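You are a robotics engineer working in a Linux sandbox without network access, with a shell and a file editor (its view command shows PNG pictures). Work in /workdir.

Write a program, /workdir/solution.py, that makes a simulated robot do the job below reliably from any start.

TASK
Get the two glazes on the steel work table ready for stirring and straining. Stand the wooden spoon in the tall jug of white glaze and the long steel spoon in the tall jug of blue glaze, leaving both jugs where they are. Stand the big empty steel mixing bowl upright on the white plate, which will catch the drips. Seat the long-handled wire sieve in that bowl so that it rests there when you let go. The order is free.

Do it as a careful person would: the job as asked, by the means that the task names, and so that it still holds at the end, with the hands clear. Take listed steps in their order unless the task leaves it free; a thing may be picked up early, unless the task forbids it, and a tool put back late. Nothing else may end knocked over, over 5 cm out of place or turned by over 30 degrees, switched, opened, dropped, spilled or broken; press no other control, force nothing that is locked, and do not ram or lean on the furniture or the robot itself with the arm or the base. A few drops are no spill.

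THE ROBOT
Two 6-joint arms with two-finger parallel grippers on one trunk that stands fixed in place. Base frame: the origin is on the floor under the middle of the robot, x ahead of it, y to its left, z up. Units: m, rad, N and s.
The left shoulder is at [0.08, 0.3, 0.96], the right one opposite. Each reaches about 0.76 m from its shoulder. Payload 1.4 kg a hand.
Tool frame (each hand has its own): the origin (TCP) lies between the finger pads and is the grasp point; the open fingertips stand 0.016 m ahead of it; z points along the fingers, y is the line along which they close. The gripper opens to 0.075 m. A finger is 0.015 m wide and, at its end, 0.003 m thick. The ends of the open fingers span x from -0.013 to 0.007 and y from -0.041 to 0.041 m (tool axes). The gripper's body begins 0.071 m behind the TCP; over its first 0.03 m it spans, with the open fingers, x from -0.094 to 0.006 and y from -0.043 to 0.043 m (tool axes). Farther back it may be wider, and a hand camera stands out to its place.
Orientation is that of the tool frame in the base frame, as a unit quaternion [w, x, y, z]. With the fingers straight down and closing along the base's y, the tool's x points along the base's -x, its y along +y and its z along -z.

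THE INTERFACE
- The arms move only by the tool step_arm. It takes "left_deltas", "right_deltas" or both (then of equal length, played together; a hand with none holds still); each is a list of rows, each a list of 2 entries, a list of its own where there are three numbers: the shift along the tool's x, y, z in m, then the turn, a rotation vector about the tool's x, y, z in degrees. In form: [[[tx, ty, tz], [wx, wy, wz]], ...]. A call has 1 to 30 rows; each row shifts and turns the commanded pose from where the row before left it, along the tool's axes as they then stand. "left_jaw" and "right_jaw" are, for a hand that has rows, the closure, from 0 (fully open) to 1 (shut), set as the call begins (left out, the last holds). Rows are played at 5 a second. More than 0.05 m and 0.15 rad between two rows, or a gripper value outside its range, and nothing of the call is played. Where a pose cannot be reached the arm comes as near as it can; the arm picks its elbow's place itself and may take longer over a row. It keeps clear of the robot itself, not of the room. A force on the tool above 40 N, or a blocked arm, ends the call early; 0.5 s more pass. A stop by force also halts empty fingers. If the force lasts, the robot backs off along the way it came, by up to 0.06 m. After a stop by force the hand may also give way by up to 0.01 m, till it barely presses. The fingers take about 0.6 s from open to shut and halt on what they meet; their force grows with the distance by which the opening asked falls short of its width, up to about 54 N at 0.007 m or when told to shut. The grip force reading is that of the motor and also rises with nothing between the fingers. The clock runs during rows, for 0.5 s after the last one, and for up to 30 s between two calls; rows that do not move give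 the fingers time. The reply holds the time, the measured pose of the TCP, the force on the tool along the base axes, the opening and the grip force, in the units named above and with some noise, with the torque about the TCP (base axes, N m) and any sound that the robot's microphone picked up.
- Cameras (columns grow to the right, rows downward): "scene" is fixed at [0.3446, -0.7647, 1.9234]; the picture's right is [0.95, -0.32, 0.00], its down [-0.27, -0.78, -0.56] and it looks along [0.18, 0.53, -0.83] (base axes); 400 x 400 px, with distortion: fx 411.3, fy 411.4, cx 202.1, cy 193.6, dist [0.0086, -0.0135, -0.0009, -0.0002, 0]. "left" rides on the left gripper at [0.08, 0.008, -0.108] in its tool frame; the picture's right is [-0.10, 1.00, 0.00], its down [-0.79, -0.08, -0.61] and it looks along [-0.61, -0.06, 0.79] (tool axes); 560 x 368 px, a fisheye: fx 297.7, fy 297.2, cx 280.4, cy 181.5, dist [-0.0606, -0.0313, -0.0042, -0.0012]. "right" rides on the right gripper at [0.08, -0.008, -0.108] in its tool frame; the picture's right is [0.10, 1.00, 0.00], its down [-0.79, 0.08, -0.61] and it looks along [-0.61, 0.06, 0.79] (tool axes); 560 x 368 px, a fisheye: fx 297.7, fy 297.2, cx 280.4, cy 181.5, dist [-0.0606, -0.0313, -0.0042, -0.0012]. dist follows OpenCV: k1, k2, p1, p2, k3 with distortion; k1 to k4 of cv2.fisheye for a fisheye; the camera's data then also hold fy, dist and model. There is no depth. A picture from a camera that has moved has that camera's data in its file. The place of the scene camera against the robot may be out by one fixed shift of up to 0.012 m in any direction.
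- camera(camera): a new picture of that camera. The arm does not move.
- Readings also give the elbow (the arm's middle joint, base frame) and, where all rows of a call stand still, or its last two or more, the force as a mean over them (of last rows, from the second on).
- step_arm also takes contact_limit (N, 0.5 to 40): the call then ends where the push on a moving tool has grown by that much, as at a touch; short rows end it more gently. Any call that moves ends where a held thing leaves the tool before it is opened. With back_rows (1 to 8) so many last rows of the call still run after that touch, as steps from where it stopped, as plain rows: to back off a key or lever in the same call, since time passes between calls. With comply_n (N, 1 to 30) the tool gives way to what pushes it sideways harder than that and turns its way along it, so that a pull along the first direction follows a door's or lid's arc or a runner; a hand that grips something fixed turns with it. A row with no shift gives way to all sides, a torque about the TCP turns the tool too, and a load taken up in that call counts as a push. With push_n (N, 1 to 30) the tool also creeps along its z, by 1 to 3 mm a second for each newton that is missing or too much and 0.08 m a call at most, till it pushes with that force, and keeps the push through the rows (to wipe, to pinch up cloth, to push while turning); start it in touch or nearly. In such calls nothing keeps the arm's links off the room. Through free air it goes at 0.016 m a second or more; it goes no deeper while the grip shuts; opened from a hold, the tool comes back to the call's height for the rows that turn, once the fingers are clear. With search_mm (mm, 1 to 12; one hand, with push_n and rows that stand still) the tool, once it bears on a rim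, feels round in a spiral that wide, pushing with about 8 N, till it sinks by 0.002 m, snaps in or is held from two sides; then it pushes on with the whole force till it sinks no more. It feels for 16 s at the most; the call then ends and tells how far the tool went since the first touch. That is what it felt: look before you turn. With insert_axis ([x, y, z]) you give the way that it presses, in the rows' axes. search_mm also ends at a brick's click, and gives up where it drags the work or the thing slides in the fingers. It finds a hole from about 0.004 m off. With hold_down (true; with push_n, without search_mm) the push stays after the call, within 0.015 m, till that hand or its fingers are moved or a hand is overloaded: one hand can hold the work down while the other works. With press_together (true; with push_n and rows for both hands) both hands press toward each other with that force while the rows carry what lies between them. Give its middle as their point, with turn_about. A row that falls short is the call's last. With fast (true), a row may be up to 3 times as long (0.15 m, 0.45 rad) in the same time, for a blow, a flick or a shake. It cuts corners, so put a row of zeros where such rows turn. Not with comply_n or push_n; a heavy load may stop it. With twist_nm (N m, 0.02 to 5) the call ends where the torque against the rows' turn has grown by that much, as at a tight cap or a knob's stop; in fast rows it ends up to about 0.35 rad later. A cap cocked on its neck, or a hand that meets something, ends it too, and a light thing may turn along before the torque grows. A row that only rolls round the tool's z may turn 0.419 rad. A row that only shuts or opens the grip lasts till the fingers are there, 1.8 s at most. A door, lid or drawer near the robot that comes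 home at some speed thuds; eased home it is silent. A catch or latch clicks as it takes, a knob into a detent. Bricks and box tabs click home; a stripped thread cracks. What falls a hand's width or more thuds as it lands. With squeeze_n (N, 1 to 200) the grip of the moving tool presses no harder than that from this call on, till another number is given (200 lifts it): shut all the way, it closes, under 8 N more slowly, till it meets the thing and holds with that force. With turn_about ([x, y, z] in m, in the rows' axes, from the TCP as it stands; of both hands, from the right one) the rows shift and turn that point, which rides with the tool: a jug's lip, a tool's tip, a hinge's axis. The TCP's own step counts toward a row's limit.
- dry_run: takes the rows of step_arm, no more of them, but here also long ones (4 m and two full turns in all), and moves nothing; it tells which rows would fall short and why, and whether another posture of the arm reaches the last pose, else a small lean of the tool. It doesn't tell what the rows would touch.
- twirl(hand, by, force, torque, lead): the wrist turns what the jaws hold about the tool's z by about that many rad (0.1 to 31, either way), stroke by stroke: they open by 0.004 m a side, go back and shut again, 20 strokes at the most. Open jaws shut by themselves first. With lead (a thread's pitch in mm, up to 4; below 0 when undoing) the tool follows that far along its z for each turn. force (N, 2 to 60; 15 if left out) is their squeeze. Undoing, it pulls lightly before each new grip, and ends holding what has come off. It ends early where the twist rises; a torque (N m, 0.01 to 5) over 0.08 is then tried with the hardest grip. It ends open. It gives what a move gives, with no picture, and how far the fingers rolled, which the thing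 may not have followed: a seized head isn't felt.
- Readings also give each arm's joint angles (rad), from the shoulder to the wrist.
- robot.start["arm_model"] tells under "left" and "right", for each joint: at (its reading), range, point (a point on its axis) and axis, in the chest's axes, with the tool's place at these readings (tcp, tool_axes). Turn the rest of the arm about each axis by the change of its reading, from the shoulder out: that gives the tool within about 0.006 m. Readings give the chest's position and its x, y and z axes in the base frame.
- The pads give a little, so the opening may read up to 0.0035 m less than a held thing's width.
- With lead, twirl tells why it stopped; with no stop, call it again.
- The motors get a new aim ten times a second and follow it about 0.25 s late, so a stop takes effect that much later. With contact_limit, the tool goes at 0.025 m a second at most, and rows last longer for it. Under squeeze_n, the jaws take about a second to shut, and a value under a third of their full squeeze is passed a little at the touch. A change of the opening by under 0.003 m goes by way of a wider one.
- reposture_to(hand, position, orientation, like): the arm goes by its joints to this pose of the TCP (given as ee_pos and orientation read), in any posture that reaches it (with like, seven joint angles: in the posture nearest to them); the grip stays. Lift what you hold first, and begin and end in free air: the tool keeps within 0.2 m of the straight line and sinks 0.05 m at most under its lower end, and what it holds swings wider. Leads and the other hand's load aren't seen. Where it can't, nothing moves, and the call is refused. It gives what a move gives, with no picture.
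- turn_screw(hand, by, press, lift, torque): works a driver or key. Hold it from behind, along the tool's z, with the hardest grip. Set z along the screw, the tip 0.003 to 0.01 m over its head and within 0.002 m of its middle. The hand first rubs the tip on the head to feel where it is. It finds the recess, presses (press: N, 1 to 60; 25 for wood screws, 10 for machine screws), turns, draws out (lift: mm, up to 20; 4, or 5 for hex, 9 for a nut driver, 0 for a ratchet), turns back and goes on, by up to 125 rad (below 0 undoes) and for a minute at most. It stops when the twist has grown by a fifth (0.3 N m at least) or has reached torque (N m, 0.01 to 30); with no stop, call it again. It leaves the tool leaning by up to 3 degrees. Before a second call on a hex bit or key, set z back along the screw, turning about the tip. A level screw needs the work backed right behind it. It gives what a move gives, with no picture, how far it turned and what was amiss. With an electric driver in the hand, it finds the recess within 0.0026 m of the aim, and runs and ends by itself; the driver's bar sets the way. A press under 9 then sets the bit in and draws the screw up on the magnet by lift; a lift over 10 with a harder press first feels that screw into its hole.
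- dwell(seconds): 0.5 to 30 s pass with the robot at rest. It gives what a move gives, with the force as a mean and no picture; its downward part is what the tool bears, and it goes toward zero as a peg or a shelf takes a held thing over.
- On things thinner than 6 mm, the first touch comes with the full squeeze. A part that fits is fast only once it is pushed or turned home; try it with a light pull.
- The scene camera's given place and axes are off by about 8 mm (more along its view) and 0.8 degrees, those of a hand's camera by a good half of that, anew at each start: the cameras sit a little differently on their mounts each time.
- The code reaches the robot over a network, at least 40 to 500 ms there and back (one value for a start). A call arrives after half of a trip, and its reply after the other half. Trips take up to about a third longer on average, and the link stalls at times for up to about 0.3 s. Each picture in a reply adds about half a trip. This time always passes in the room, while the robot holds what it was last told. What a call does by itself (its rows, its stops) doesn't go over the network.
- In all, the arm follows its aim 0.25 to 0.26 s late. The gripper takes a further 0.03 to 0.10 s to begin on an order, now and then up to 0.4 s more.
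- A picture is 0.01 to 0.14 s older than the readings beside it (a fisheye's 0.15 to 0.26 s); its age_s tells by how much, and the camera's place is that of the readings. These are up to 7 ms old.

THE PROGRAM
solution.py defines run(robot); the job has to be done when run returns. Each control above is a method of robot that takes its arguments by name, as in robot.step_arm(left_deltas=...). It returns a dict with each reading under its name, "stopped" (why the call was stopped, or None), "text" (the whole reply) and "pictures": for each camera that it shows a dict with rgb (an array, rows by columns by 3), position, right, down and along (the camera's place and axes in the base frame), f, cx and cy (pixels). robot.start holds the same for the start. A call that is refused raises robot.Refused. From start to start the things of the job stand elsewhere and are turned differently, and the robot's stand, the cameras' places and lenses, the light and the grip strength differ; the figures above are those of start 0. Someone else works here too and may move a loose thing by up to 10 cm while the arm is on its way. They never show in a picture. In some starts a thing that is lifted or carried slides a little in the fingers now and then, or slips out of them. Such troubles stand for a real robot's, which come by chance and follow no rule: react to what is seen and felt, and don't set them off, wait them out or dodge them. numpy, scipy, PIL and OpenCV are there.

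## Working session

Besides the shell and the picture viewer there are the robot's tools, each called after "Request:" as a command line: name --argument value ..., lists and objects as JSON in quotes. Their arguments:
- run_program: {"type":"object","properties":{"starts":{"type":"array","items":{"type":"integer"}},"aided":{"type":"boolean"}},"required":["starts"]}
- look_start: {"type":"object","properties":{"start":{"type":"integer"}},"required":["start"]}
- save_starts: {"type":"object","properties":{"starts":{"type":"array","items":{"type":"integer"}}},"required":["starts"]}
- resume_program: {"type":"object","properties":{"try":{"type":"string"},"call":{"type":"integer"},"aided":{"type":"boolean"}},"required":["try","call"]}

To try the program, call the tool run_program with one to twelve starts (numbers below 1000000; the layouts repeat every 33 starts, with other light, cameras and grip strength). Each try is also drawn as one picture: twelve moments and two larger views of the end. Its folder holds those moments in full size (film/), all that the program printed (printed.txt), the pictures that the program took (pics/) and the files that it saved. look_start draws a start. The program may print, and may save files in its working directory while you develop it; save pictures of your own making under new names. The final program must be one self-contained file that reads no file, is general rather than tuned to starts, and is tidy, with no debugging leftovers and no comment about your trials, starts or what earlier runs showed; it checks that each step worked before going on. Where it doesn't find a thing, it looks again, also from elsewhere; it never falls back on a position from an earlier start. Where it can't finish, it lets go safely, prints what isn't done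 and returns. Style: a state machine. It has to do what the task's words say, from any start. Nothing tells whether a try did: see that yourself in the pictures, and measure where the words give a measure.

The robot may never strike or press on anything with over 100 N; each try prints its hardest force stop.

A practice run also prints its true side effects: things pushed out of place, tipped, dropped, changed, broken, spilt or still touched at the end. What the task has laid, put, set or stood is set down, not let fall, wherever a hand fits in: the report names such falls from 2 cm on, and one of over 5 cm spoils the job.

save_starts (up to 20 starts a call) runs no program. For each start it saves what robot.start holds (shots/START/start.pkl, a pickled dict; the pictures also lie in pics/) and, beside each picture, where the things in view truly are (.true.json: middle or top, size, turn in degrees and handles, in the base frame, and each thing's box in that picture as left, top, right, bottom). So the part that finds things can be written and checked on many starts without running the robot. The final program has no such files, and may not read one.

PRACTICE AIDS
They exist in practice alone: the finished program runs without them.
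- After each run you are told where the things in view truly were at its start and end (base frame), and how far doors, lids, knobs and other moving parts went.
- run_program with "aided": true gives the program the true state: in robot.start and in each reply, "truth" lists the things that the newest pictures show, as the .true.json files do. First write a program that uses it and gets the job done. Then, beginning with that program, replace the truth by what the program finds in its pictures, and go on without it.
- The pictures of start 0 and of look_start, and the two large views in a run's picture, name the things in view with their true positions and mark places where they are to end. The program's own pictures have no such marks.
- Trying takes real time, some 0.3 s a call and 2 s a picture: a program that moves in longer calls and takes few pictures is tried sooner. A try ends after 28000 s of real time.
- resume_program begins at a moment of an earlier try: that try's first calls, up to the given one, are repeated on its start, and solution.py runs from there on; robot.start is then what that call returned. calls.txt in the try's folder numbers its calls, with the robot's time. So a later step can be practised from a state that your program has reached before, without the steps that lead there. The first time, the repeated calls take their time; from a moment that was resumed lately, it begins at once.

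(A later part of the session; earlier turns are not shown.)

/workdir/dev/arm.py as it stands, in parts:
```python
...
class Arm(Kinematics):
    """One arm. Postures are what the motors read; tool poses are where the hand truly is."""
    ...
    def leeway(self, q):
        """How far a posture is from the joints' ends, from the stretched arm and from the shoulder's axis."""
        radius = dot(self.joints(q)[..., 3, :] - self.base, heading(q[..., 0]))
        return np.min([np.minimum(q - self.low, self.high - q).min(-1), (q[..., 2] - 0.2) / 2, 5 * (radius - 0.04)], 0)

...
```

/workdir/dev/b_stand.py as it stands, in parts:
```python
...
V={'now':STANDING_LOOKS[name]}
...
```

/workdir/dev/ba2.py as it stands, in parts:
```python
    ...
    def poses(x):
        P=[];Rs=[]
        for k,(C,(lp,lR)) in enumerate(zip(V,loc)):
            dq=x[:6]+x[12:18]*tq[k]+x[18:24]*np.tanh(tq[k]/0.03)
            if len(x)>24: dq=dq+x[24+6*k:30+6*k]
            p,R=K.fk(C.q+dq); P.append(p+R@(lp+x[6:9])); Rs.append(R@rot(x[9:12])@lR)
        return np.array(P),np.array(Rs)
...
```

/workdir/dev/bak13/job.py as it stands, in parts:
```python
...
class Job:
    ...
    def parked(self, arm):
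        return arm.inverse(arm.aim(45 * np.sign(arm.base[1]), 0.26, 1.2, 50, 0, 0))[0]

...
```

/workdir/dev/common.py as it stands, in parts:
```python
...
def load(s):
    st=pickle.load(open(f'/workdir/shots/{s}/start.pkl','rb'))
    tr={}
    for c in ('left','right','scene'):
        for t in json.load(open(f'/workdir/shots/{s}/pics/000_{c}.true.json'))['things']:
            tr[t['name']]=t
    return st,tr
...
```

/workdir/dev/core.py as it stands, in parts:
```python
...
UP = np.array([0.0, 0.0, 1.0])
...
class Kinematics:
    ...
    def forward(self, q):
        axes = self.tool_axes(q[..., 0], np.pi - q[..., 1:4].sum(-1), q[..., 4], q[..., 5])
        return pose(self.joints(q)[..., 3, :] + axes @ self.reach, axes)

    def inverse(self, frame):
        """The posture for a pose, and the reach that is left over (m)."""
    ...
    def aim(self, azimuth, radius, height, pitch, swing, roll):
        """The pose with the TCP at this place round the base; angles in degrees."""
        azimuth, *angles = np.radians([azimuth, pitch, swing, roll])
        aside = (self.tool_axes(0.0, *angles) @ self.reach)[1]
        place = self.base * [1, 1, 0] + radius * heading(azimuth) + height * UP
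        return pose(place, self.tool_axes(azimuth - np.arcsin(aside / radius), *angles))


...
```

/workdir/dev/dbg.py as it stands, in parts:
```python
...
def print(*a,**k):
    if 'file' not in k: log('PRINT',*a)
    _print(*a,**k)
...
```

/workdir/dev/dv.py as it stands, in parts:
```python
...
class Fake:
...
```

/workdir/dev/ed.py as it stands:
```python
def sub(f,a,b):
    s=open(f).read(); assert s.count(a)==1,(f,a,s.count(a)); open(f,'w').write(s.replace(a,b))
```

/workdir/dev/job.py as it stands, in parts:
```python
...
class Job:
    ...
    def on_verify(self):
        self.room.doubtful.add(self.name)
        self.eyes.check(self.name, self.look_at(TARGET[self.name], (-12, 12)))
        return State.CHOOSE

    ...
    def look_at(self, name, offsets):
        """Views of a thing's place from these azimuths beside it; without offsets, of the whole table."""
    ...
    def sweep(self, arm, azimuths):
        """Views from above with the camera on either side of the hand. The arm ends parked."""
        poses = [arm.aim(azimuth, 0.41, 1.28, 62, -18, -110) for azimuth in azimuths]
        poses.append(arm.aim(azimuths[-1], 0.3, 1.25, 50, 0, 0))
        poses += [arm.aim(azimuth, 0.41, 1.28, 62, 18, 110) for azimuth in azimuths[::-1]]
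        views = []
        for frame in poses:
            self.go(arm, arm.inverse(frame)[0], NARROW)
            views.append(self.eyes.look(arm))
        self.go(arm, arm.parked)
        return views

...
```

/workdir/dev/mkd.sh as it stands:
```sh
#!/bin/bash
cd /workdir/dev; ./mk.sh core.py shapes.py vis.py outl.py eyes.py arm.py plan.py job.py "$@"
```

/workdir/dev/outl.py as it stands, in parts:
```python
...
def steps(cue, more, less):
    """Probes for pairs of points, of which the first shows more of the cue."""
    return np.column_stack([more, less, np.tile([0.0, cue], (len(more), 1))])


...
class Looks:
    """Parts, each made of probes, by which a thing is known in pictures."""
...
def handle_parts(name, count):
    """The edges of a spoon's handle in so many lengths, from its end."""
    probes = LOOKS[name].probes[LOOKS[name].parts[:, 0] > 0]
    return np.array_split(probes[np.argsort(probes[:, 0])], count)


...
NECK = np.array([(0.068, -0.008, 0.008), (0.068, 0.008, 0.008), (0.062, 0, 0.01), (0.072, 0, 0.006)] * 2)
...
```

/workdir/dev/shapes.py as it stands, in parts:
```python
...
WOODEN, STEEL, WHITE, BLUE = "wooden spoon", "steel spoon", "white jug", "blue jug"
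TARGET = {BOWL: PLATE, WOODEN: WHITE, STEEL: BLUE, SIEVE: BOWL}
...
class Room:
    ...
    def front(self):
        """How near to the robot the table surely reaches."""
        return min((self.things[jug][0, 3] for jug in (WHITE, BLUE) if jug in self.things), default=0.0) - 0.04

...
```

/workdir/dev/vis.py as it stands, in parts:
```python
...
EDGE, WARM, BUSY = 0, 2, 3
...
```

View /tmp/m.png

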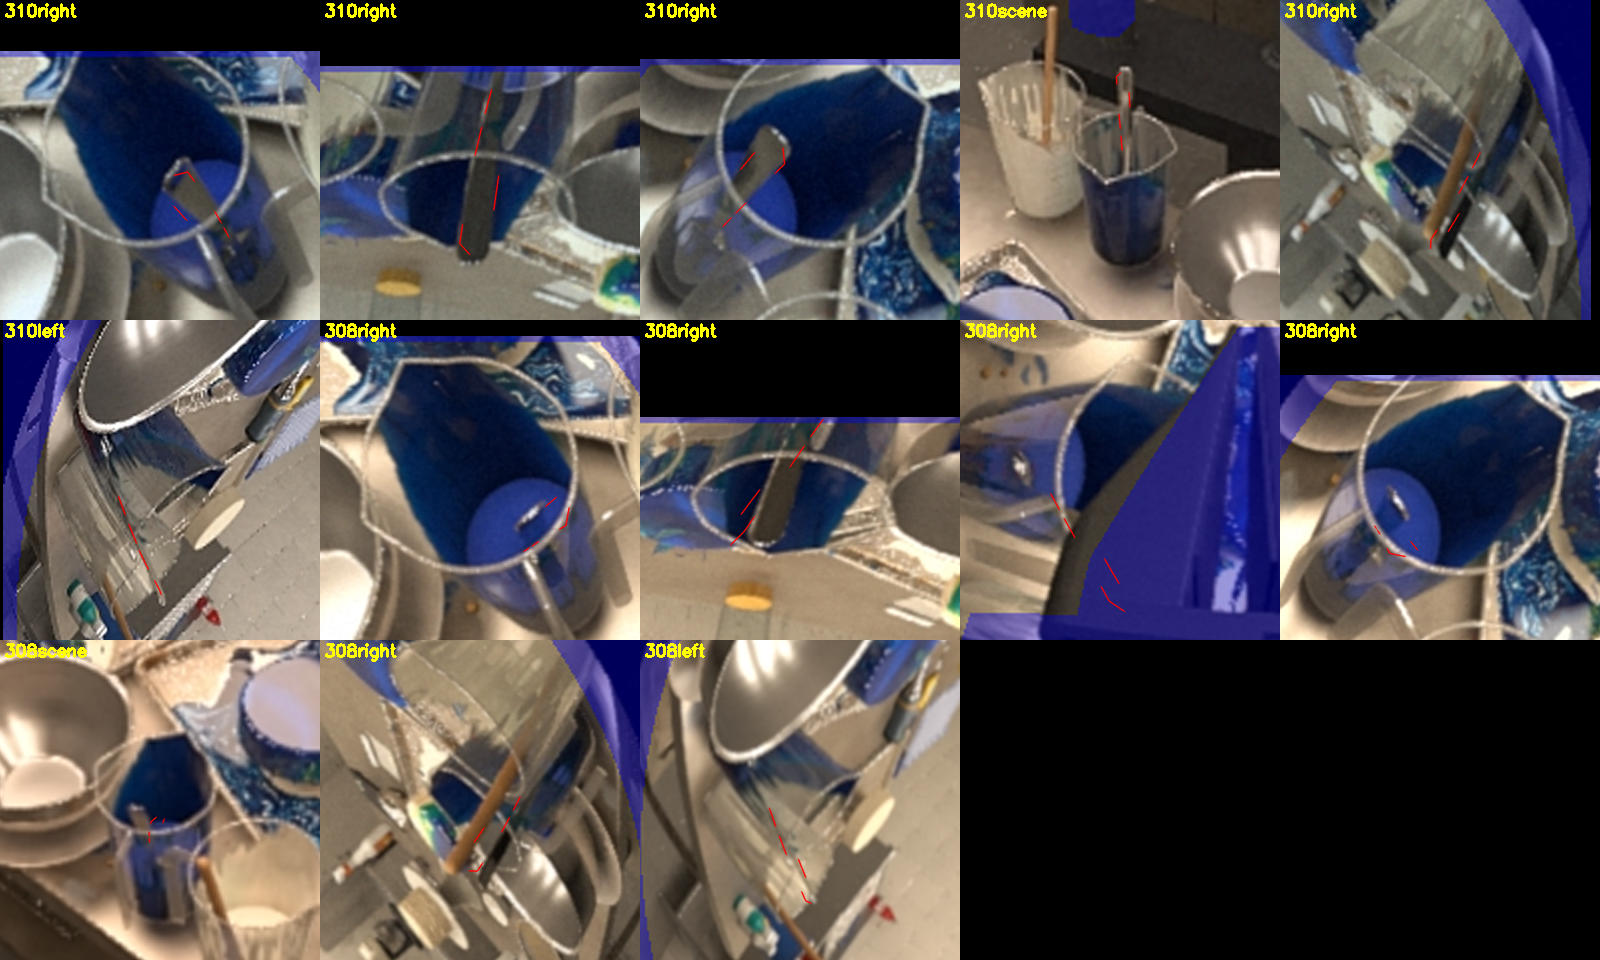

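```bash
cd /workdir/dev; cat > v8.py <<'E'
ax=np.linspace((-0.12,0,0.004),(0.04,0,0.017),10)
def around(ax,d): return steps(WARM,np.vstack([ax]*4),np.vstack([ax+o for o in ([0,d,0],[0,-d,0],[0,0,d],[0,0,-d])]))
hp=handle_parts(STEEL,4)
nk=steps(BUSY, NECK, NECK + np.repeat([0.03 * UP, -0.03 * UP], 4, 0))
V['warm']=Looks([*hp[:3],nk,around(ax,0.02)])
V['warm2']=Looks([np.vstack(hp[:2]),nk,around(ax,0.02)])
V['warm3']=Looks([np.vstack(hp[:3]),around(ax[:5],0.022),around(ax[5:],0.018)])
E
OMP_NUM_THREADS=1 timeout 570 python b_stand.py '030_*' s v8.py
```

```text
now [0.27 0.3  0.3  0.31 0.33 0.34 0.34 0.34 0.36 0.37 0.37 0.38 0.39 0.39 0.39 0.4  0.4  0.41 0.42 0.42 0.42 0.43 0.43 0.43 0.43 0.44 0.44 0.44 0.44 0.45 0.45 0.45 0.45 0.46 0.46 0.47 0.47 0.47 0.47
 0.48 0.48 0.49 0.49 0.49 0.49 0.5  0.51 0.51 0.51 0.54 0.54] [0.33 0.32 0.32 0.3  0.29 0.29 0.29 0.28]
warm [0.21 0.24 0.24 0.24 0.25 0.26 0.26 0.27 0.27 0.27 0.28 0.3  0.3  0.3  0.3  0.3  0.3  0.3  0.3  0.3  0.3  0.3  0.31 0.31 0.32 0.32 0.33 0.33 0.34 0.34 0.34 0.35 0.35 0.36 0.36 0.36 0.36 0.37 0.39
 0.4  0.41 0.41 0.43 0.43 0.44 0.44 0.44 0.44 0.46 0.47 0.49] [0.24 0.24 0.22 0.22 0.21 0.21 0.21 0.21]
warm2 [0.15 0.18 0.19 0.2  0.2  0.21 0.21 0.21 0.22 0.22 0.23 0.23 0.24 0.24 0.24 0.25 0.25 0.25 0.26 0.27 0.27 0.27 0.27 0.27 0.28 0.28 0.28 0.29 0.29 0.29 0.29 0.3  0.33 0.33 0.34 0.34 0.35 0.36 0.36
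 0.37 0.37 0.37 0.38 0.38 0.39 0.39 0.39 0.39 0.43 0.44 0.45] [0.23 0.22 0.21 0.21 0.2  0.2  0.2  0.2 ]
warm3 [0.19 0.19 0.2  0.2  0.23 0.24 0.24 0.24 0.25 0.25 0.25 0.25 0.26 0.27 0.27 0.27 0.27 0.28 0.28 0.29 0.29 0.29 0.3  0.3  0.3  0.31 0.32 0.32 0.33 0.33 0.33 0.33 0.33 0.34 0.34 0.35 0.35 0.37 0.38
 0.4  0.41 0.43 0.44 0.44 0.45 0.45 0.46 0.46 0.47 0.47 0.48] [0.31 0.29 0.29 0.28 0.25 0.24 0.24 0.23]
```

```bash
cd /workdir/dev; python - <<'E'
from ed import sub
sub('job.py','''        poses.append(arm.aim(azimuths[-1], 0.3, 1.25, 50, 0, 0))
        poses += [arm.aim(azimuth, 0.41, 1.28, 62, 18, 110) for azimuth in azimuths[::-1]]
''','''        poses += [arm.aim(azimuth, 0.3, 1.26, 36, 0, 0) for azimuth in (azimuths[-1], azimuths[0])]
        poses += [arm.aim(azimuth, 0.41, 1.28, 62, 18, 110) for azimuth in azimuths]
''')
sub('job.py','''"""Views from above with the camera on either side of the hand. The arm ends parked."""''','''"""Views from above, with the camera on either side of the hand, and from the front. The arm ends parked."""''')
sub('job.py',"self.look_at(TARGET[self.name], (-12, 12))","self.look_at(TARGET[self.name], (-15, 15))")
E
cat > p13.py <<'E'
from dv import *
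st,tr=load(0)
for h in ('right','left'):
    arm=Arm(Fake(st),h)
    for az in (-55,0,45): 
        q=arm.inverse(arm.aim(az,0.3,1.26,36,0,0))[0]; print(h,az,np.degrees(q).round(),arm.leeway(q).round(2),(arm.forward(q)@arm.mount)[:3,3])
E
python p13.py; ./mkd.sh dbg.py
```

```text
right -55 [-55.  19.   0. 125.   0.  -0.] -0.41 [ 0.15 -0.44  1.27]
right 0 [  0.  19.   0. 125.  -0.   0.] -0.41 [ 0.22 -0.31  1.27]
right 45 [ 45.  19.   0. 125.   0.   0.] -0.41 [ 0.18 -0.19  1.27]
left -55 [-55.  19.   0. 125.  -0.   0.] -0.41 [0.16 0.17 1.27]
left 0 [ -0.  19.   0. 125.  -0.   0.] -0.41 [0.22 0.31 1.27]
left 45 [ 45.  19.   0. 125.  -0.   0.] -0.41 [0.17 0.42 1.27]
```

Request:
run_program --starts '[312,313,314,315,316,317,318,319,320,321,322,323]' --aided true

```text
start 312: the program ran to its end; ended at 491 s after 305 calls; force stops 0; side effects: none; picture: runs/031_start312/film.png
truly, at the start (base frame, m): wooden spoon middle [0.46, -0.43, 0.908], turned 90.0 degrees; white glaze jug middle [0.482, -0.201, 1.002], turned -75.0 degrees; serving spoon middle [0.52, -0.45, 0.911], turned 90.0 degrees; blue glaze jug middle [0.492, -0.068, 1.0], turned 16.0 degrees; steel mixing bowl middle [0.65, -0.45, 0.962], turned 90.0 degrees; plate top [0.515, 0.16, 0.905], turned 90.0 degrees; sieve middle [0.524, 0.496, 0.946], turned -178.0 degrees; white plate middle [0.515, 0.16, 0.913], turned 90.0 degrees; teal gel colour middle [0.478, -0.647, 0.956], turned 85.0 degrees; large sponge crumb middle [0.492, 0.012, 0.904], turned 110.0 degrees; lid middle [0.478, -0.647, 1.008], turned 85.0 degrees; egg yellow gel colour middle [0.49, -0.699, 0.956], turned 100.0 degrees; white gel colour middle [0.478, -0.751, 0.956], turned 115.0 degrees
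truly, at the end (base frame, m): wooden spoon middle [0.46, -0.43, 0.908], turned 90.0 degrees; white glaze jug middle [0.482, -0.201, 1.002], turned -75.0 degrees; serving spoon middle [0.52, -0.45, 0.911], turned 90.0 degrees; blue glaze jug middle [0.492, -0.068, 1.0], turned 16.0 degrees; steel mixing bowl middle [0.65, -0.45, 0.962], turned 90.0 degrees; plate top [0.515, 0.16, 0.905], turned 90.0 degrees; sieve middle [0.524, 0.496, 0.946], turned -178.0 degrees; lid middle [0.478, -0.647, 1.008], turned 85.0 degrees; teal gel colour middle [0.478, -0.647, 0.956], turned 85.0 degrees
SURVEY: no free way for the arm
LOCATE: no free way for the arm
LOCATE: no free way for the arm
LOCATE: no free way for the arm
LOCATE: no free way for the arm
LOCATE: no free way for the arm
LOCATE: no free way for the arm
LOCATE: no free way for the arm
LOCATE: no free way for the arm
LOCATE: no free way for the arm
LOCATE: no free way for the arm
LOCATE: no free way for the arm
LOCATE: no free way for the arm
LOCATE: no free way for the arm
LOCATE: no free way for the arm
LOCATE: no free way for the arm
LOCATE: no free way for the arm
LOCATE: no free way for the arm
LOCATE: no free way for the arm
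LOCATE: no free way for the arm
LOCATE: no free way for the arm
LOCATE: no free way for the arm
LOCATE: no free way for the arm
LOCATE: no free way for the arm
LOCATE: no free way for the arm
Not done: the mixing bowl is not seen on the plate.
Not done: the wooden spoon is not seen in the white jug.
Not done: the steel spoon is not seen in the blue jug.
Not done: the sieve is not seen in the mixing bowl.

start 313: the program ran to its end; ended at 529 s after 305 calls; force stops 0; side effects: none; picture: runs/031_start313/film.png
truly, at the start (base frame, m): wooden spoon middle [0.46, -0.43, 0.908], turned 90.0 degrees; white glaze jug middle [0.482, -0.201, 1.002], turned -75.0 degrees; serving spoon middle [0.52, -0.45, 0.911], turned 90.0 degrees; blue glaze jug middle [0.492, -0.068, 1.0], turned 16.0 degrees; steel mixing bowl middle [0.65, -0.45, 0.962], turned 90.0 degrees; plate top [0.515, 0.16, 0.905], turned 90.0 degrees; sieve middle [0.517, 0.498, 0.946], turned -91.0 degrees; white plate middle [0.515, 0.16, 0.913], turned 90.0 degrees; teal gel colour middle [0.478, -0.647, 0.956], turned 85.0 degrees; large sponge crumb middle [0.492, 0.012, 0.904], turned 110.0 degrees; lid middle [0.478, -0.647, 1.008], turned 85.0 degrees; egg yellow gel colour middle [0.49, -0.699, 0.956], turned 100.0 degrees; white gel colour middle [0.478, -0.751, 0.956], turned 115.0 degrees
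truly, at the end (base frame, m): wooden spoon middle [0.46, -0.43, 0.908], turned 90.0 degrees; white glaze jug middle [0.482, -0.201, 1.002], turned -75.0 degrees; serving spoon middle [0.52, -0.45, 0.911], turned 90.0 degrees; blue glaze jug middle [0.492, -0.068, 1.0], turned 16.0 degrees; steel mixing bowl middle [0.65, -0.45, 0.962], turned 90.0 degrees; plate top [0.515, 0.16, 0.905], turned 90.0 degrees; sieve middle [0.517, 0.498, 0.946], turned -91.0 degrees; lid middle [0.478, -0.647, 1.008], turned 85.0 degrees; teal gel colour middle [0.478, -0.647, 0.956], turned 85.0 degrees
SURVEY: no free way for the arm
LOCATE: no free way for the arm
LOCATE: no free way for the arm
LOCATE: no free way for the arm
LOCATE: no free way for the arm
LOCATE: no free way for the arm
LOCATE: no free way for the arm
LOCATE: no free way for the arm
LOCATE: no free way for the arm
LOCATE: no free way for the arm
LOCATE: no free way for the arm
LOCATE: no free way for the arm
LOCATE: no free way for the arm
LOCATE: no free way for the arm
LOCATE: no free way for the arm
LOCATE: no free way for the arm
LOCATE: no free way for the arm
LOCATE: no free way for the arm
LOCATE: no free way for the arm
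LOCATE: no free way for the arm
LOCATE: no free way for the arm
LOCATE: no free way for the arm
LOCATE: no free way for the arm
LOCATE: no free way for the arm
LOCATE: no free way for the arm
Not done: the mixing bowl is not seen on the plate.
Not done: the wooden spoon is not seen in the white jug.
Not done: the steel spoon is not seen in the blue jug.
Not done: the sieve is not seen in the mixing bowl.

start 314: the program ran to its end; ended at 434 s after 305 calls; force stops 0; side effects: none; picture: runs/031_start314/film.png
truly, at the start (base frame, m): wooden spoon middle [0.46, -0.43, 0.908], turned 90.0 degrees; white glaze jug middle [0.482, -0.201, 1.002], turned -75.0 degrees; griddle stand middle [-1.065, -0.272, 0.325], turned 90.0 degrees; serving spoon middle [0.52, -0.45, 0.911], turned 90.0 degrees; blue glaze jug middle [0.492, -0.068, 1.0], turned 16.0 degrees; steel mixing bowl middle [0.65, -0.45, 0.962], turned 90.0 degrees; plate top [0.515, 0.16, 0.905], turned 90.0 degrees; sieve middle [0.431, 0.467, 0.946], turned -170.0 degrees; white plate middle [0.515, 0.16, 0.913], turned 90.0 degrees; teal gel colour middle [0.478, -0.647, 0.956], turned 85.0 degrees; large sponge crumb middle [0.492, 0.012, 0.904], turned 110.0 degrees; lid middle [0.478, -0.647, 1.008], turned 85.0 degrees; egg yellow gel colour middle [0.49, -0.699, 0.956], turned 100.0 degrees; lid middle [0.49, -0.699, 1.008], turned 100.0 degrees; white gel colour middle [0.478, -0.751, 0.956], turned 115.0 degrees; lid middle [0.478, -0.751, 1.008], turned 115.0 degrees
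truly, at the end (base frame, m): wooden spoon middle [0.46, -0.43, 0.908], turned 90.0 degrees; white glaze jug middle [0.482, -0.201, 1.002], turned -75.0 degrees; griddle stand middle [-1.065, -0.272, 0.325], turned 90.0 degrees; serving spoon middle [0.52, -0.45, 0.911], turned 90.0 degrees; blue glaze jug middle [0.492, -0.068, 1.0], turned 16.0 degrees; steel mixing bowl middle [0.65, -0.45, 0.962], turned 90.0 degrees; plate top [0.515, 0.16, 0.905], turned 90.0 degrees; sieve middle [0.431, 0.467, 0.946], turned -170.0 degrees; lid middle [0.478, -0.647, 1.008], turned 85.0 degrees; lid middle [0.49, -0.699, 1.008], turned 100.0 degrees; teal gel colour middle [0.478, -0.647, 0.956], turned 85.0 degrees; lid middle [0.478, -0.751, 1.008], turned 115.0 degrees
SURVEY: no free way for the arm
LOCATE: no free way for the arm
LOCATE: no free way for the arm
LOCATE: no free way for the arm
LOCATE: no free way for the arm
LOCATE: no free way for the arm
LOCATE: no free way for the arm
LOCATE: no free way for the arm
LOCATE: no free way for the arm
LOCATE: no free way for the arm
LOCATE: no free way for the arm
LOCATE: no free way for the arm
LOCATE: no free way for the arm
LOCATE: no free way for the arm
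LOCATE: no free way for the arm
LOCATE: no free way for the arm
LOCATE: no free way for the arm
LOCATE: no free way for the arm
LOCATE: no free way for the arm
LOCATE: no free way for the arm
LOCATE: no free way for the arm
LOCATE: no free way for the arm
LOCATE: no free way for the arm
LOCATE: no free way for the arm
LOCATE: no free way for the arm
Not done: the mixing bowl is not seen on the plate.
Not done: the wooden spoon is not seen in the white jug.
Not done: the steel spoon is not seen in the blue jug.
Not done: the sieve is not seen in the mixing bowl.

start 315: the program ran to its end; ended at 424 s after 305 calls; force stops 0; side effects: none; picture: runs/031_start315/film.png
truly, at the start (base frame, m): wooden spoon middle [0.46, -0.43, 0.908], turned 90.0 degrees; white glaze jug middle [0.482, -0.201, 1.002], turned -75.0 degrees; serving spoon middle [0.52, -0.45, 0.911], turned 90.0 degrees; blue glaze jug middle [0.492, -0.068, 1.0], turned 16.0 degrees; steel mixing bowl middle [0.65, -0.45, 0.962], turned 90.0 degrees; plate top [0.515, 0.16, 0.905], turned 90.0 degrees; sieve middle [0.426, 0.496, 0.946], turned 168.0 degrees; white plate middle [0.515, 0.16, 0.913], turned 90.0 degrees; teal gel colour middle [0.478, -0.647, 0.956], turned 85.0 degrees; large sponge crumb middle [0.492, 0.012, 0.904], turned 110.0 degrees; lid middle [0.478, -0.647, 1.008], turned 85.0 degrees; egg yellow gel colour middle [0.49, -0.699, 0.956], turned 100.0 degrees; lid middle [0.49, -0.699, 1.008], turned 100.0 degrees; white gel colour middle [0.478, -0.751, 0.956], turned 115.0 degrees; lid middle [0.478, -0.751, 1.008], turned 115.0 degrees
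truly, at the end (base frame, m): wooden spoon middle [0.46, -0.43, 0.908], turned 90.0 degrees; white glaze jug middle [0.482, -0.201, 1.002], turned -75.0 degrees; serving spoon middle [0.52, -0.45, 0.911], turned 90.0 degrees; blue glaze jug middle [0.492, -0.068, 1.0], turned 16.0 degrees; steel mixing bowl middle [0.65, -0.45, 0.962], turned 90.0 degrees; plate top [0.515, 0.16, 0.905], turned 90.0 degrees; sieve middle [0.426, 0.496, 0.946], turned 168.0 degrees; lid middle [0.478, -0.647, 1.008], turned 85.0 degrees; lid middle [0.49, -0.699, 1.008], turned 100.0 degrees; teal gel colour middle [0.478, -0.647, 0.956], turned 85.0 degrees; lid middle [0.478, -0.751, 1.008], turned 115.0 degrees
SURVEY: no free way for the arm
LOCATE: no free way for the arm
LOCATE: no free way for the arm
LOCATE: no free way for the arm
LOCATE: no free way for the arm
LOCATE: no free way for the arm
LOCATE: no free way for the arm
LOCATE: no free way for the arm
LOCATE: no free way for the arm
LOCATE: no free way for the arm
LOCATE: no free way for the arm
LOCATE: no free way for the arm
LOCATE: no free way for the arm
LOCATE: no free way for the arm
LOCATE: no free way for the arm
LOCATE: no free way for the arm
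LOCATE: no free way for the arm
LOCATE: no free way for the arm
LOCATE: no free way for the arm
LOCATE: no free way for the arm
LOCATE: no free way for the arm
LOCATE: no free way for the arm
LOCATE: no free way for the arm
LOCATE: no free way for the arm
LOCATE: no free way for the arm
Not done: the mixing bowl is not seen on the plate.
Not done: the wooden spoon is not seen in the white jug.
Not done: the steel spoon is not seen in the blue jug.
Not done: the sieve is not seen in the mixing bowl.

start 316: the program ran to its end; ended at 428 s after 305 calls; force stops 0; side effects: none; picture: runs/031_start316/film.png
truly, at the start (base frame, m): wooden spoon middle [0.46, -0.43, 0.908], turned 90.0 degrees; white glaze jug middle [0.482, -0.201, 1.002], turned -75.0 degrees; serving spoon middle [0.52, -0.45, 0.911], turned 90.0 degrees; blue glaze jug middle [0.492, -0.068, 1.0], turned 16.0 degrees; steel mixing bowl middle [0.65, -0.45, 0.962], turned 90.0 degrees; plate top [0.515, 0.16, 0.905], turned 90.0 degrees; sieve middle [0.471, 0.479, 0.946], turned -93.0 degrees; white plate middle [0.515, 0.16, 0.913], turned 90.0 degrees; teal gel colour middle [0.478, -0.647, 0.956], turned 85.0 degrees; large sponge crumb middle [0.492, 0.012, 0.904], turned 110.0 degrees; lid middle [0.478, -0.647, 1.008], turned 85.0 degrees; egg yellow gel colour middle [0.49, -0.699, 0.956], turned 100.0 degrees; lid middle [0.49, -0.699, 1.008], turned 100.0 degrees; white gel colour middle [0.478, -0.751, 0.956], turned 115.0 degrees; lid middle [0.478, -0.751, 1.008], turned 115.0 degrees
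truly, at the end (base frame, m): wooden spoon middle [0.46, -0.43, 0.908], turned 90.0 degrees; white glaze jug middle [0.482, -0.201, 1.002], turned -75.0 degrees; serving spoon middle [0.52, -0.45, 0.911], turned 90.0 degrees; blue glaze jug middle [0.492, -0.068, 1.0], turned 16.0 degrees; steel mixing bowl middle [0.65, -0.45, 0.962], turned 90.0 degrees; plate top [0.515, 0.16, 0.905], turned 90.0 degrees; sieve middle [0.471, 0.479, 0.946], turned -93.0 degrees; lid middle [0.478, -0.647, 1.008], turned 85.0 degrees; lid middle [0.49, -0.699, 1.008], turned 100.0 degrees; teal gel colour middle [0.478, -0.647, 0.956], turned 85.0 degrees; lid middle [0.478, -0.751, 1.008], turned 115.0 degrees
SURVEY: no free way for the arm
LOCATE: no free way for the arm
LOCATE: no free way for the arm
LOCATE: no free way for the arm
LOCATE: no free way for the arm
LOCATE: no free way for the arm
LOCATE: no free way for the arm
LOCATE: no free way for the arm
LOCATE: no free way for the arm
LOCATE: no free way for the arm
LOCATE: no free way for the arm
LOCATE: no free way for the arm
LOCATE: no free way for the arm
LOCATE: no free way for the arm
LOCATE: no free way for the arm
LOCATE: no free way for the arm
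LOCATE: no free way for the arm
LOCATE: no free way for the arm
LOCATE: no free way for the arm
LOCATE: no free way for the arm
LOCATE: no free way for the arm
LOCATE: no free way for the arm
LOCATE: no free way for the arm
LOCATE: no free way for the arm
LOCATE: no free way for the arm
Not done: the mixing bowl is not seen on the plate.
Not done: the wooden spoon is not seen in the white jug.
Not done: the steel spoon is not seen in the blue jug.
Not done: the sieve is not seen in the mixing bowl.

start 317: the program ran to its end; ended at 498 s after 305 calls; force stops 0; side effects: none; picture: runs/031_start317/film.png
truly, at the start (base frame, m): wooden spoon middle [0.46, -0.43, 0.908], turned 90.0 degrees; white glaze jug middle [0.482, -0.201, 1.002], turned -75.0 degrees; serving spoon middle [0.52, -0.45, 0.911], turned 90.0 degrees; blue glaze jug middle [0.492, -0.068, 1.0], turned 16.0 degrees; steel mixing bowl middle [0.65, -0.45, 0.962], turned 90.0 degrees; plate top [0.515, 0.16, 0.905], turned 90.0 degrees; sieve middle [0.429, 0.479, 0.946], turned -160.0 degrees; white plate middle [0.515, 0.16, 0.913], turned 90.0 degrees; teal gel colour middle [0.478, -0.647, 0.956], turned 85.0 degrees; large sponge crumb middle [0.492, 0.012, 0.904], turned 110.0 degrees; lid middle [0.478, -0.647, 1.008], turned 85.0 degrees; egg yellow gel colour middle [0.49, -0.699, 0.956], turned 100.0 degrees; lid middle [0.49, -0.699, 1.008], turned 100.0 degrees; white gel colour middle [0.478, -0.751, 0.956], turned 115.0 degrees
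truly, at the end (base frame, m): wooden spoon middle [0.46, -0.43, 0.908], turned 90.0 degrees; white glaze jug middle [0.482, -0.201, 1.002], turned -75.0 degrees; serving spoon middle [0.52, -0.45, 0.911], turned 90.0 degrees; blue glaze jug middle [0.492, -0.068, 1.0], turned 16.0 degrees; steel mixing bowl middle [0.65, -0.45, 0.962], turned 90.0 degrees; plate top [0.515, 0.16, 0.905], turned 90.0 degrees; sieve middle [0.429, 0.479, 0.946], turned -160.0 degrees; lid middle [0.478, -0.647, 1.008], turned 85.0 degrees; lid middle [0.49, -0.699, 1.008], turned 100.0 degrees; teal gel colour middle [0.478, -0.647, 0.956], turned 85.0 degrees
SURVEY: no free way for the arm
LOCATE: no free way for the arm
LOCATE: no free way for the arm
LOCATE: no free way for the arm
LOCATE: no free way for the arm
LOCATE: no free way for the arm
LOCATE: no free way for the arm
LOCATE: no free way for the arm
LOCATE: no free way for the arm
LOCATE: no free way for the arm
LOCATE: no free way for the arm
LOCATE: no free way for the arm
LOCATE: no free way for the arm
LOCATE: no free way for the arm
LOCATE: no free way for the arm
LOCATE: no free way for the arm
LOCATE: no free way for the arm
LOCATE: no free way for the arm
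LOCATE: no free way for the arm
LOCATE: no free way for the arm
LOCATE: no free way for the arm
LOCATE: no free way for the arm
LOCATE: no free way for the arm
LOCATE: no free way for the arm
LOCATE: no free way for the arm
Not done: the mixing bowl is not seen on the plate.
Not done: the wooden spoon is not seen in the white jug.
Not done: the steel spoon is not seen in the blue jug.
Not done: the sieve is not seen in the mixing bowl.

start 318: the program ran to its end; ended at 461 s after 305 calls; force stops 0; side effects: none; picture: runs/031_start318/film.png
truly, at the start (base frame, m): wooden spoon middle [0.46, -0.43, 0.908], turned 90.0 degrees; white glaze jug middle [0.482, -0.201, 1.002], turned -75.0 degrees; serving spoon middle [0.52, -0.45, 0.911], turned 90.0 degrees; blue glaze jug middle [0.492, -0.068, 1.0], turned 16.0 degrees; steel mixing bowl middle [0.65, -0.45, 0.962], turned 90.0 degrees; plate top [0.515, 0.16, 0.905], turned 90.0 degrees; sieve middle [0.537, 0.48, 0.946], turned -89.0 degrees; white plate middle [0.515, 0.16, 0.913], turned 90.0 degrees; teal gel colour middle [0.478, -0.647, 0.956], turned 85.0 degrees; large sponge crumb middle [0.492, 0.012, 0.904], turned 110.0 degrees; lid middle [0.478, -0.647, 1.008], turned 85.0 degrees; egg yellow gel colour middle [0.49, -0.699, 0.956], turned 100.0 degrees; lid middle [0.49, -0.699, 1.008], turned 100.0 degrees; white gel colour middle [0.478, -0.751, 0.956], turned 115.0 degrees; lid middle [0.478, -0.751, 1.008], turned 115.0 degrees
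truly, at the end (base frame, m): wooden spoon middle [0.46, -0.43, 0.908], turned 90.0 degrees; white glaze jug middle [0.482, -0.201, 1.002], turned -75.0 degrees; serving spoon middle [0.52, -0.45, 0.911], turned 90.0 degrees; blue glaze jug middle [0.492, -0.068, 1.0], turned 16.0 degrees; steel mixing bowl middle [0.65, -0.45, 0.962], turned 90.0 degrees; plate top [0.515, 0.16, 0.905], turned 90.0 degrees; sieve middle [0.537, 0.48, 0.946], turned -89.0 degrees; lid middle [0.478, -0.647, 1.008], turned 85.0 degrees; lid middle [0.49, -0.699, 1.008], turned 100.0 degrees; teal gel colour middle [0.478, -0.647, 0.956], turned 85.0 degrees; lid middle [0.478, -0.751, 1.008], turned 115.0 degrees
SURVEY: no free way for the arm
LOCATE: no free way for the arm
LOCATE: no free way for the arm
LOCATE: no free way for the arm
LOCATE: no free way for the arm
LOCATE: no free way for the arm
LOCATE: no free way for the arm
LOCATE: no free way for the arm
LOCATE: no free way for the arm
LOCATE: no free way for the arm
LOCATE: no free way for the arm
LOCATE: no free way for the arm
LOCATE: no free way for the arm
LOCATE: no free way for the arm
LOCATE: no free way for the arm
LOCATE: no free way for the arm
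LOCATE: no free way for the arm
LOCATE: no free way for the arm
LOCATE: no free way for the arm
LOCATE: no free way for the arm
LOCATE: no free way for the arm
LOCATE: no free way for the arm
LOCATE: no free way for the arm
LOCATE: no free way for the arm
LOCATE: no free way for the arm
Not done: the mixing bowl is not seen on the plate.
Not done: the wooden spoon is not seen in the white jug.
Not done: the steel spoon is not seen in the blue jug.
Not done: the sieve is not seen in the mixing bowl.

start 319: the program ran to its end; ended at 471 s after 305 calls; force stops 0; side effects: none; picture: runs/031_start319/film.png
truly, at the start (base frame, m): wooden spoon middle [0.46, -0.38, 0.908], turned 90.0 degrees; white glaze jug middle [0.482, -0.151, 1.002], turned -75.0 degrees; serving spoon middle [0.52, -0.4, 0.911], turned 90.0 degrees; blue glaze jug middle [0.492, -0.018, 1.0], turned 16.0 degrees; steel mixing bowl middle [0.65, -0.4, 0.962], turned 90.0 degrees; plate top [0.515, 0.21, 0.905], turned 90.0 degrees; sieve middle [0.477, 0.522, 0.946], turned 86.0 degrees; teal gel colour middle [0.478, -0.597, 0.956], turned 85.0 degrees; white plate middle [0.515, 0.21, 0.913], turned 90.0 degrees; egg yellow gel colour middle [0.49, -0.649, 0.956], turned 100.0 degrees; white gel colour middle [0.478, -0.701, 0.956], turned 115.0 degrees; lid middle [0.478, -0.597, 1.008], turned 85.0 degrees; lid middle [0.49, -0.649, 1.008], turned 100.0 degrees; lid middle [0.478, -0.701, 1.008], turned 115.0 degrees; red rubber spatula middle [0.534, -0.817, 1.02], turned 101.0 degrees; utensil crock middle [0.54, -0.84, 0.98], turned 90.0 degrees
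truly, at the end (base frame, m): wooden spoon middle [0.46, -0.38, 0.908], turned 90.0 degrees; white glaze jug middle [0.482, -0.151, 1.002], turned -75.0 degrees; serving spoon middle [0.52, -0.4, 0.911], turned 90.0 degrees; blue glaze jug middle [0.492, -0.018, 1.0], turned 16.0 degrees; steel mixing bowl middle [0.65, -0.4, 0.962], turned 90.0 degrees; plate top [0.515, 0.21, 0.905], turned 90.0 degrees; sieve middle [0.477, 0.522, 0.946], turned 86.0 degrees; lid middle [0.478, -0.597, 1.008], turned 85.0 degrees; lid middle [0.49, -0.649, 1.008], turned 100.0 degrees; lid middle [0.478, -0.701, 1.008], turned 115.0 degrees; teal gel colour middle [0.478, -0.597, 0.956], turned 85.0 degrees
SURVEY: no free way for the arm
LOCATE: no free way for the arm
LOCATE: no free way for the arm
LOCATE: no free way for the arm
LOCATE: no free way for the arm
LOCATE: no free way for the arm
LOCATE: no free way for the arm
LOCATE: no free way for the arm
LOCATE: no free way for the arm
LOCATE: no free way for the arm
LOCATE: no free way for the arm
LOCATE: no free way for the arm
LOCATE: no free way for the arm
LOCATE: no free way for the arm
LOCATE: no free way for the arm
LOCATE: no free way for the arm
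LOCATE: no free way for the arm
LOCATE: no free way for the arm
LOCATE: no free way for the arm
LOCATE: no free way for the arm
LOCATE: no free way for the arm
LOCATE: no free way for the arm
LOCATE: no free way for the arm
LOCATE: no free way for the arm
LOCATE: no free way for the arm
Not done: the mixing bowl is not seen on the plate.
Not done: the wooden spoon is not seen in the white jug.
Not done: the steel spoon is not seen in the blue jug.
Not done: the sieve is not seen in the mixing bowl.

start 320: the program ran to its end; ended at 416 s after 305 calls; force stops 0; side effects: none; picture: runs/031_start320/film.png
truly, at the start (base frame, m): wooden spoon middle [0.46, -0.43, 0.908], turned 90.0 degrees; white glaze jug middle [0.482, -0.201, 1.002], turned -75.0 degrees; griddle stand middle [-1.065, -0.272, 0.325], turned 90.0 degrees; serving spoon middle [0.52, -0.45, 0.911], turned 90.0 degrees; blue glaze jug middle [0.492, -0.068, 1.0], turned 16.0 degrees; steel mixing bowl middle [0.65, -0.45, 0.962], turned 90.0 degrees; plate top [0.515, 0.16, 0.905], turned 90.0 degrees; sieve middle [0.527, 0.495, 0.946], turned 89.0 degrees; white plate middle [0.515, 0.16, 0.913], turned 90.0 degrees; teal gel colour middle [0.478, -0.647, 0.956], turned 85.0 degrees; large sponge crumb middle [0.492, 0.012, 0.904], turned 110.0 degrees; lid middle [0.478, -0.647, 1.008], turned 85.0 degrees; egg yellow gel colour middle [0.49, -0.699, 0.956], turned 100.0 degrees; lid middle [0.49, -0.699, 1.008], turned 100.0 degrees; white gel colour middle [0.478, -0.751, 0.956], turned 115.0 degrees; lid middle [0.478, -0.751, 1.008], turned 115.0 degrees
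truly, at the end (base frame, m): wooden spoon middle [0.46, -0.43, 0.908], turned 90.0 degrees; white glaze jug middle [0.482, -0.201, 1.002], turned -75.0 degrees; griddle stand middle [-1.065, -0.272, 0.325], turned 90.0 degrees; serving spoon middle [0.52, -0.45, 0.911], turned 90.0 degrees; blue glaze jug middle [0.492, -0.068, 1.0], turned 16.0 degrees; steel mixing bowl middle [0.65, -0.45, 0.962], turned 90.0 degrees; plate top [0.515, 0.16, 0.905], turned 90.0 degrees; sieve middle [0.527, 0.495, 0.946], turned 89.0 degrees; lid middle [0.478, -0.647, 1.008], turned 85.0 degrees; lid middle [0.49, -0.699, 1.008], turned 100.0 degrees; teal gel colour middle [0.478, -0.647, 0.956], turned 85.0 degrees; lid middle [0.478, -0.751, 1.008], turned 115.0 degrees
SURVEY: no free way for the arm
LOCATE: no free way for the arm
LOCATE: no free way for the arm
LOCATE: no free way for the arm
LOCATE: no free way for the arm
LOCATE: no free way for the arm
LOCATE: no free way for the arm
LOCATE: no free way for the arm
LOCATE: no free way for the arm
LOCATE: no free way for the arm
LOCATE: no free way for the arm
LOCATE: no free way for the arm
LOCATE: no free way for the arm
LOCATE: no free way for the arm
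LOCATE: no free way for the arm
LOCATE: no free way for the arm
LOCATE: no free way for the arm
LOCATE: no free way for the arm
LOCATE: no free way for the arm
LOCATE: no free way for the arm
LOCATE: no free way for the arm
LOCATE: no free way for the arm
LOCATE: no free way for the arm
LOCATE: no free way for the arm
LOCATE: no free way for the arm
Not done: the mixing bowl is not seen on the plate.
Not done: the wooden spoon is not seen in the white jug.
Not done: the steel spoon is not seen in the blue jug.
Not done: the sieve is not seen in the mixing bowl.

start 321: the program ran to its end; ended at 536 s after 305 calls; force stops 0; side effects: none; picture: runs/031_start321/film.png
truly, at the start (base frame, m): wooden spoon middle [0.51, -0.38, 0.908], turned 90.0 degrees; white glaze jug middle [0.532, -0.151, 1.002], turned -75.0 degrees; serving spoon middle [0.57, -0.4, 0.911], turned 90.0 degrees; blue glaze jug middle [0.542, -0.018, 1.0], turned 16.0 degrees; steel mixing bowl middle [0.7, -0.4, 0.962], turned 90.0 degrees; plate top [0.565, 0.21, 0.905], turned 90.0 degrees; sieve middle [0.577, 0.468, 0.946], turned 179.0 degrees; teal gel colour middle [0.528, -0.597, 0.956], turned 85.0 degrees; white plate middle [0.565, 0.21, 0.913], turned 90.0 degrees; egg yellow gel colour middle [0.54, -0.649, 0.956], turned 100.0 degrees; lid middle [0.528, -0.597, 1.008], turned 85.0 degrees; white gel colour middle [0.528, -0.701, 0.956], turned 115.0 degrees; lid middle [0.54, -0.649, 1.008], turned 100.0 degrees; lid middle [0.528, -0.701, 1.008], turned 115.0 degrees; large sponge crumb middle [0.542, 0.062, 0.904], turned 110.0 degrees; red rubber spatula middle [0.584, -0.817, 1.02], turned 101.0 degrees
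truly, at the end (base frame, m): wooden spoon middle [0.51, -0.38, 0.908], turned 90.0 degrees; white glaze jug middle [0.532, -0.151, 1.002], turned -75.0 degrees; serving spoon middle [0.57, -0.4, 0.911], turned 90.0 degrees; blue glaze jug middle [0.542, -0.018, 1.0], turned 16.0 degrees; steel mixing bowl middle [0.7, -0.4, 0.962], turned 90.0 degrees; plate top [0.565, 0.21, 0.905], turned 90.0 degrees; sieve middle [0.577, 0.468, 0.946], turned 179.0 degrees; lid middle [0.528, -0.597, 1.008], turned 85.0 degrees; lid middle [0.54, -0.649, 1.008], turned 100.0 degrees; lid middle [0.528, -0.701, 1.008], turned 115.0 degrees; teal gel colour middle [0.528, -0.597, 0.956], turned 85.0 degrees
SURVEY: no free way for the arm
LOCATE: no free way for the arm
LOCATE: no free way for the arm
LOCATE: no free way for the arm
LOCATE: no free way for the arm
LOCATE: no free way for the arm
LOCATE: no free way for the arm
LOCATE: no free way for the arm
LOCATE: no free way for the arm
LOCATE: no free way for the arm
LOCATE: no free way for the arm
LOCATE: no free way for the arm
LOCATE: no free way for the arm
LOCATE: no free way for the arm
LOCATE: no free way for the arm
LOCATE: no free way for the arm
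LOCATE: no free way for the arm
LOCATE: no free way for the arm
LOCATE: no free way for the arm
LOCATE: no free way for the arm
LOCATE: no free way for the arm
LOCATE: no free way for the arm
LOCATE: no free way for the arm
LOCATE: no free way for the arm
LOCATE: no free way for the arm
Not done: the mixing bowl is not seen on the plate.
Not done: the wooden spoon is not seen in the white jug.
Not done: the steel spoon is not seen in the blue jug.
Not done: the sieve is not seen in the mixing bowl.

start 322: the program ran to its end; ended at 447 s after 305 calls; force stops 0; side effects: none; picture: runs/031_start322/film.png
truly, at the start (base frame, m): wooden spoon middle [0.46, -0.38, 0.908], turned 90.0 degrees; white glaze jug middle [0.482, -0.151, 1.002], turned -75.0 degrees; serving spoon middle [0.52, -0.4, 0.911], turned 90.0 degrees; blue glaze jug middle [0.492, -0.018, 1.0], turned 16.0 degrees; steel mixing bowl middle [0.65, -0.4, 0.962], turned 90.0 degrees; sieve middle [0.526, 0.535, 0.946], turned 176.0 degrees; teal gel colour middle [0.478, -0.597, 0.956], turned 85.0 degrees; white plate middle [0.515, 0.21, 0.913], turned 90.0 degrees; egg yellow gel colour middle [0.49, -0.649, 0.956], turned 100.0 degrees; lid middle [0.478, -0.597, 1.008], turned 85.0 degrees; white gel colour middle [0.478, -0.701, 0.956], turned 115.0 degrees; lid middle [0.49, -0.649, 1.008], turned 100.0 degrees; lid middle [0.478, -0.701, 1.008], turned 115.0 degrees; utensil crock middle [0.54, -0.84, 0.98], turned 90.0 degrees
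truly, at the end (base frame, m): wooden spoon middle [0.46, -0.38, 0.908], turned 90.0 degrees; white glaze jug middle [0.482, -0.151, 1.002], turned -75.0 degrees; serving spoon middle [0.52, -0.4, 0.911], turned 90.0 degrees; blue glaze jug middle [0.492, -0.018, 1.0], turned 16.0 degrees; steel mixing bowl middle [0.65, -0.4, 0.962], turned 90.0 degrees; sieve middle [0.526, 0.535, 0.946], turned 176.0 degrees; lid middle [0.478, -0.597, 1.008], turned 85.0 degrees; lid middle [0.49, -0.649, 1.008], turned 100.0 degrees; teal gel colour middle [0.478, -0.597, 0.956], turned 85.0 degrees; egg yellow gel colour middle [0.49, -0.649, 0.956], turned 100.0 degrees
SURVEY: no free way for the arm
LOCATE: no free way for the arm
LOCATE: no free way for the arm
LOCATE: no free way for the arm
LOCATE: no free way for the arm
LOCATE: no free way for the arm
LOCATE: no free way for the arm
LOCATE: no free way for the arm
LOCATE: no free way for the arm
LOCATE: no free way for the arm
LOCATE: no free way for the arm
LOCATE: no free way for the arm
LOCATE: no free way for the arm
LOCATE: no free way for the arm
LOCATE: no free way for the arm
LOCATE: no free way for the arm
LOCATE: no free way for the arm
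LOCATE: no free way for the arm
LOCATE: no free way for the arm
LOCATE: no free way for the arm
LOCATE: no free way for the arm
LOCATE: no free way for the arm
LOCATE: no free way for the arm
LOCATE: no free way for the arm
LOCATE: no free way for the arm
Not done: the mixing bowl is not seen on the plate.
Not done: the wooden spoon is not seen in the white jug.
Not done: the steel spoon is not seen in the blue jug.
Not done: the sieve is not seen in the mixing bowl.

start 323: the program ran to its end; ended at 416 s after 305 calls; force stops 0; side effects: none; picture: runs/031_start323/film.png
truly, at the start (base frame, m): wooden spoon middle [0.46, -0.43, 0.908], turned 90.0 degrees; white glaze jug middle [0.482, -0.201, 1.002], turned -75.0 degrees; serving spoon middle [0.52, -0.45, 0.911], turned 90.0 degrees; blue glaze jug middle [0.492, -0.068, 1.0], turned 16.0 degrees; steel mixing bowl middle [0.65, -0.45, 0.962], turned 90.0 degrees; plate top [0.515, 0.16, 0.905], turned 90.0 degrees; sieve middle [0.495, 0.484, 0.946], turned 95.0 degrees; white plate middle [0.515, 0.16, 0.913], turned 90.0 degrees; teal gel colour middle [0.478, -0.647, 0.956], turned 85.0 degrees; large sponge crumb middle [0.492, 0.012, 0.904], turned 110.0 degrees; lid middle [0.478, -0.647, 1.008], turned 85.0 degrees; egg yellow gel colour middle [0.49, -0.699, 0.956], turned 100.0 degrees; lid middle [0.49, -0.699, 1.008], turned 100.0 degrees; white gel colour middle [0.478, -0.751, 0.956], turned 115.0 degrees; lid middle [0.478, -0.751, 1.008], turned 115.0 degrees
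truly, at the end (base frame, m): wooden spoon middle [0.46, -0.43, 0.908], turned 90.0 degrees; white glaze jug middle [0.482, -0.201, 1.002], turned -75.0 degrees; serving spoon middle [0.52, -0.45, 0.911], turned 90.0 degrees; blue glaze jug middle [0.492, -0.068, 1.0], turned 16.0 degrees; steel mixing bowl middle [0.65, -0.45, 0.962], turned 90.0 degrees; plate top [0.515, 0.16, 0.905], turned 90.0 degrees; sieve middle [0.495, 0.484, 0.946], turned 95.0 degrees; lid middle [0.478, -0.647, 1.008], turned 85.0 degrees; lid middle [0.49, -0.699, 1.008], turned 100.0 degrees; teal gel colour middle [0.478, -0.647, 0.956], turned 85.0 degrees
SURVEY: no free way for the arm
LOCATE: no free way for the arm
LOCATE: no free way for the arm
LOCATE: no free way for the arm
LOCATE: no free way for the arm
LOCATE: no free way for the arm
LOCATE: no free way for the arm
LOCATE: no free way for the arm
LOCATE: no free way for the arm
LOCATE: no free way for the arm
LOCATE: no free way for the arm
LOCATE: no free way for the arm
LOCATE: no free way for the arm
LOCATE: no free way for the arm
LOCATE: no free way for the arm
LOCATE: no free way for the arm
LOCATE: no free way for the arm
LOCATE: no free way for the arm
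LOCATE: no free way for the arm
LOCATE: no free way for the arm
LOCATE: no free way for the arm
LOCATE: no free way for the arm
LOCATE: no free way for the arm
LOCATE: no free way for the arm
LOCATE: no free way for the arm
Not done: the mixing bowl is not seen on the plate.
Not done: the wooden spoon is not seen in the white jug.
Not done: the steel spoon is not seen in the blue jug.
Not done: the sieve is not seen in the mixing bowl.
```

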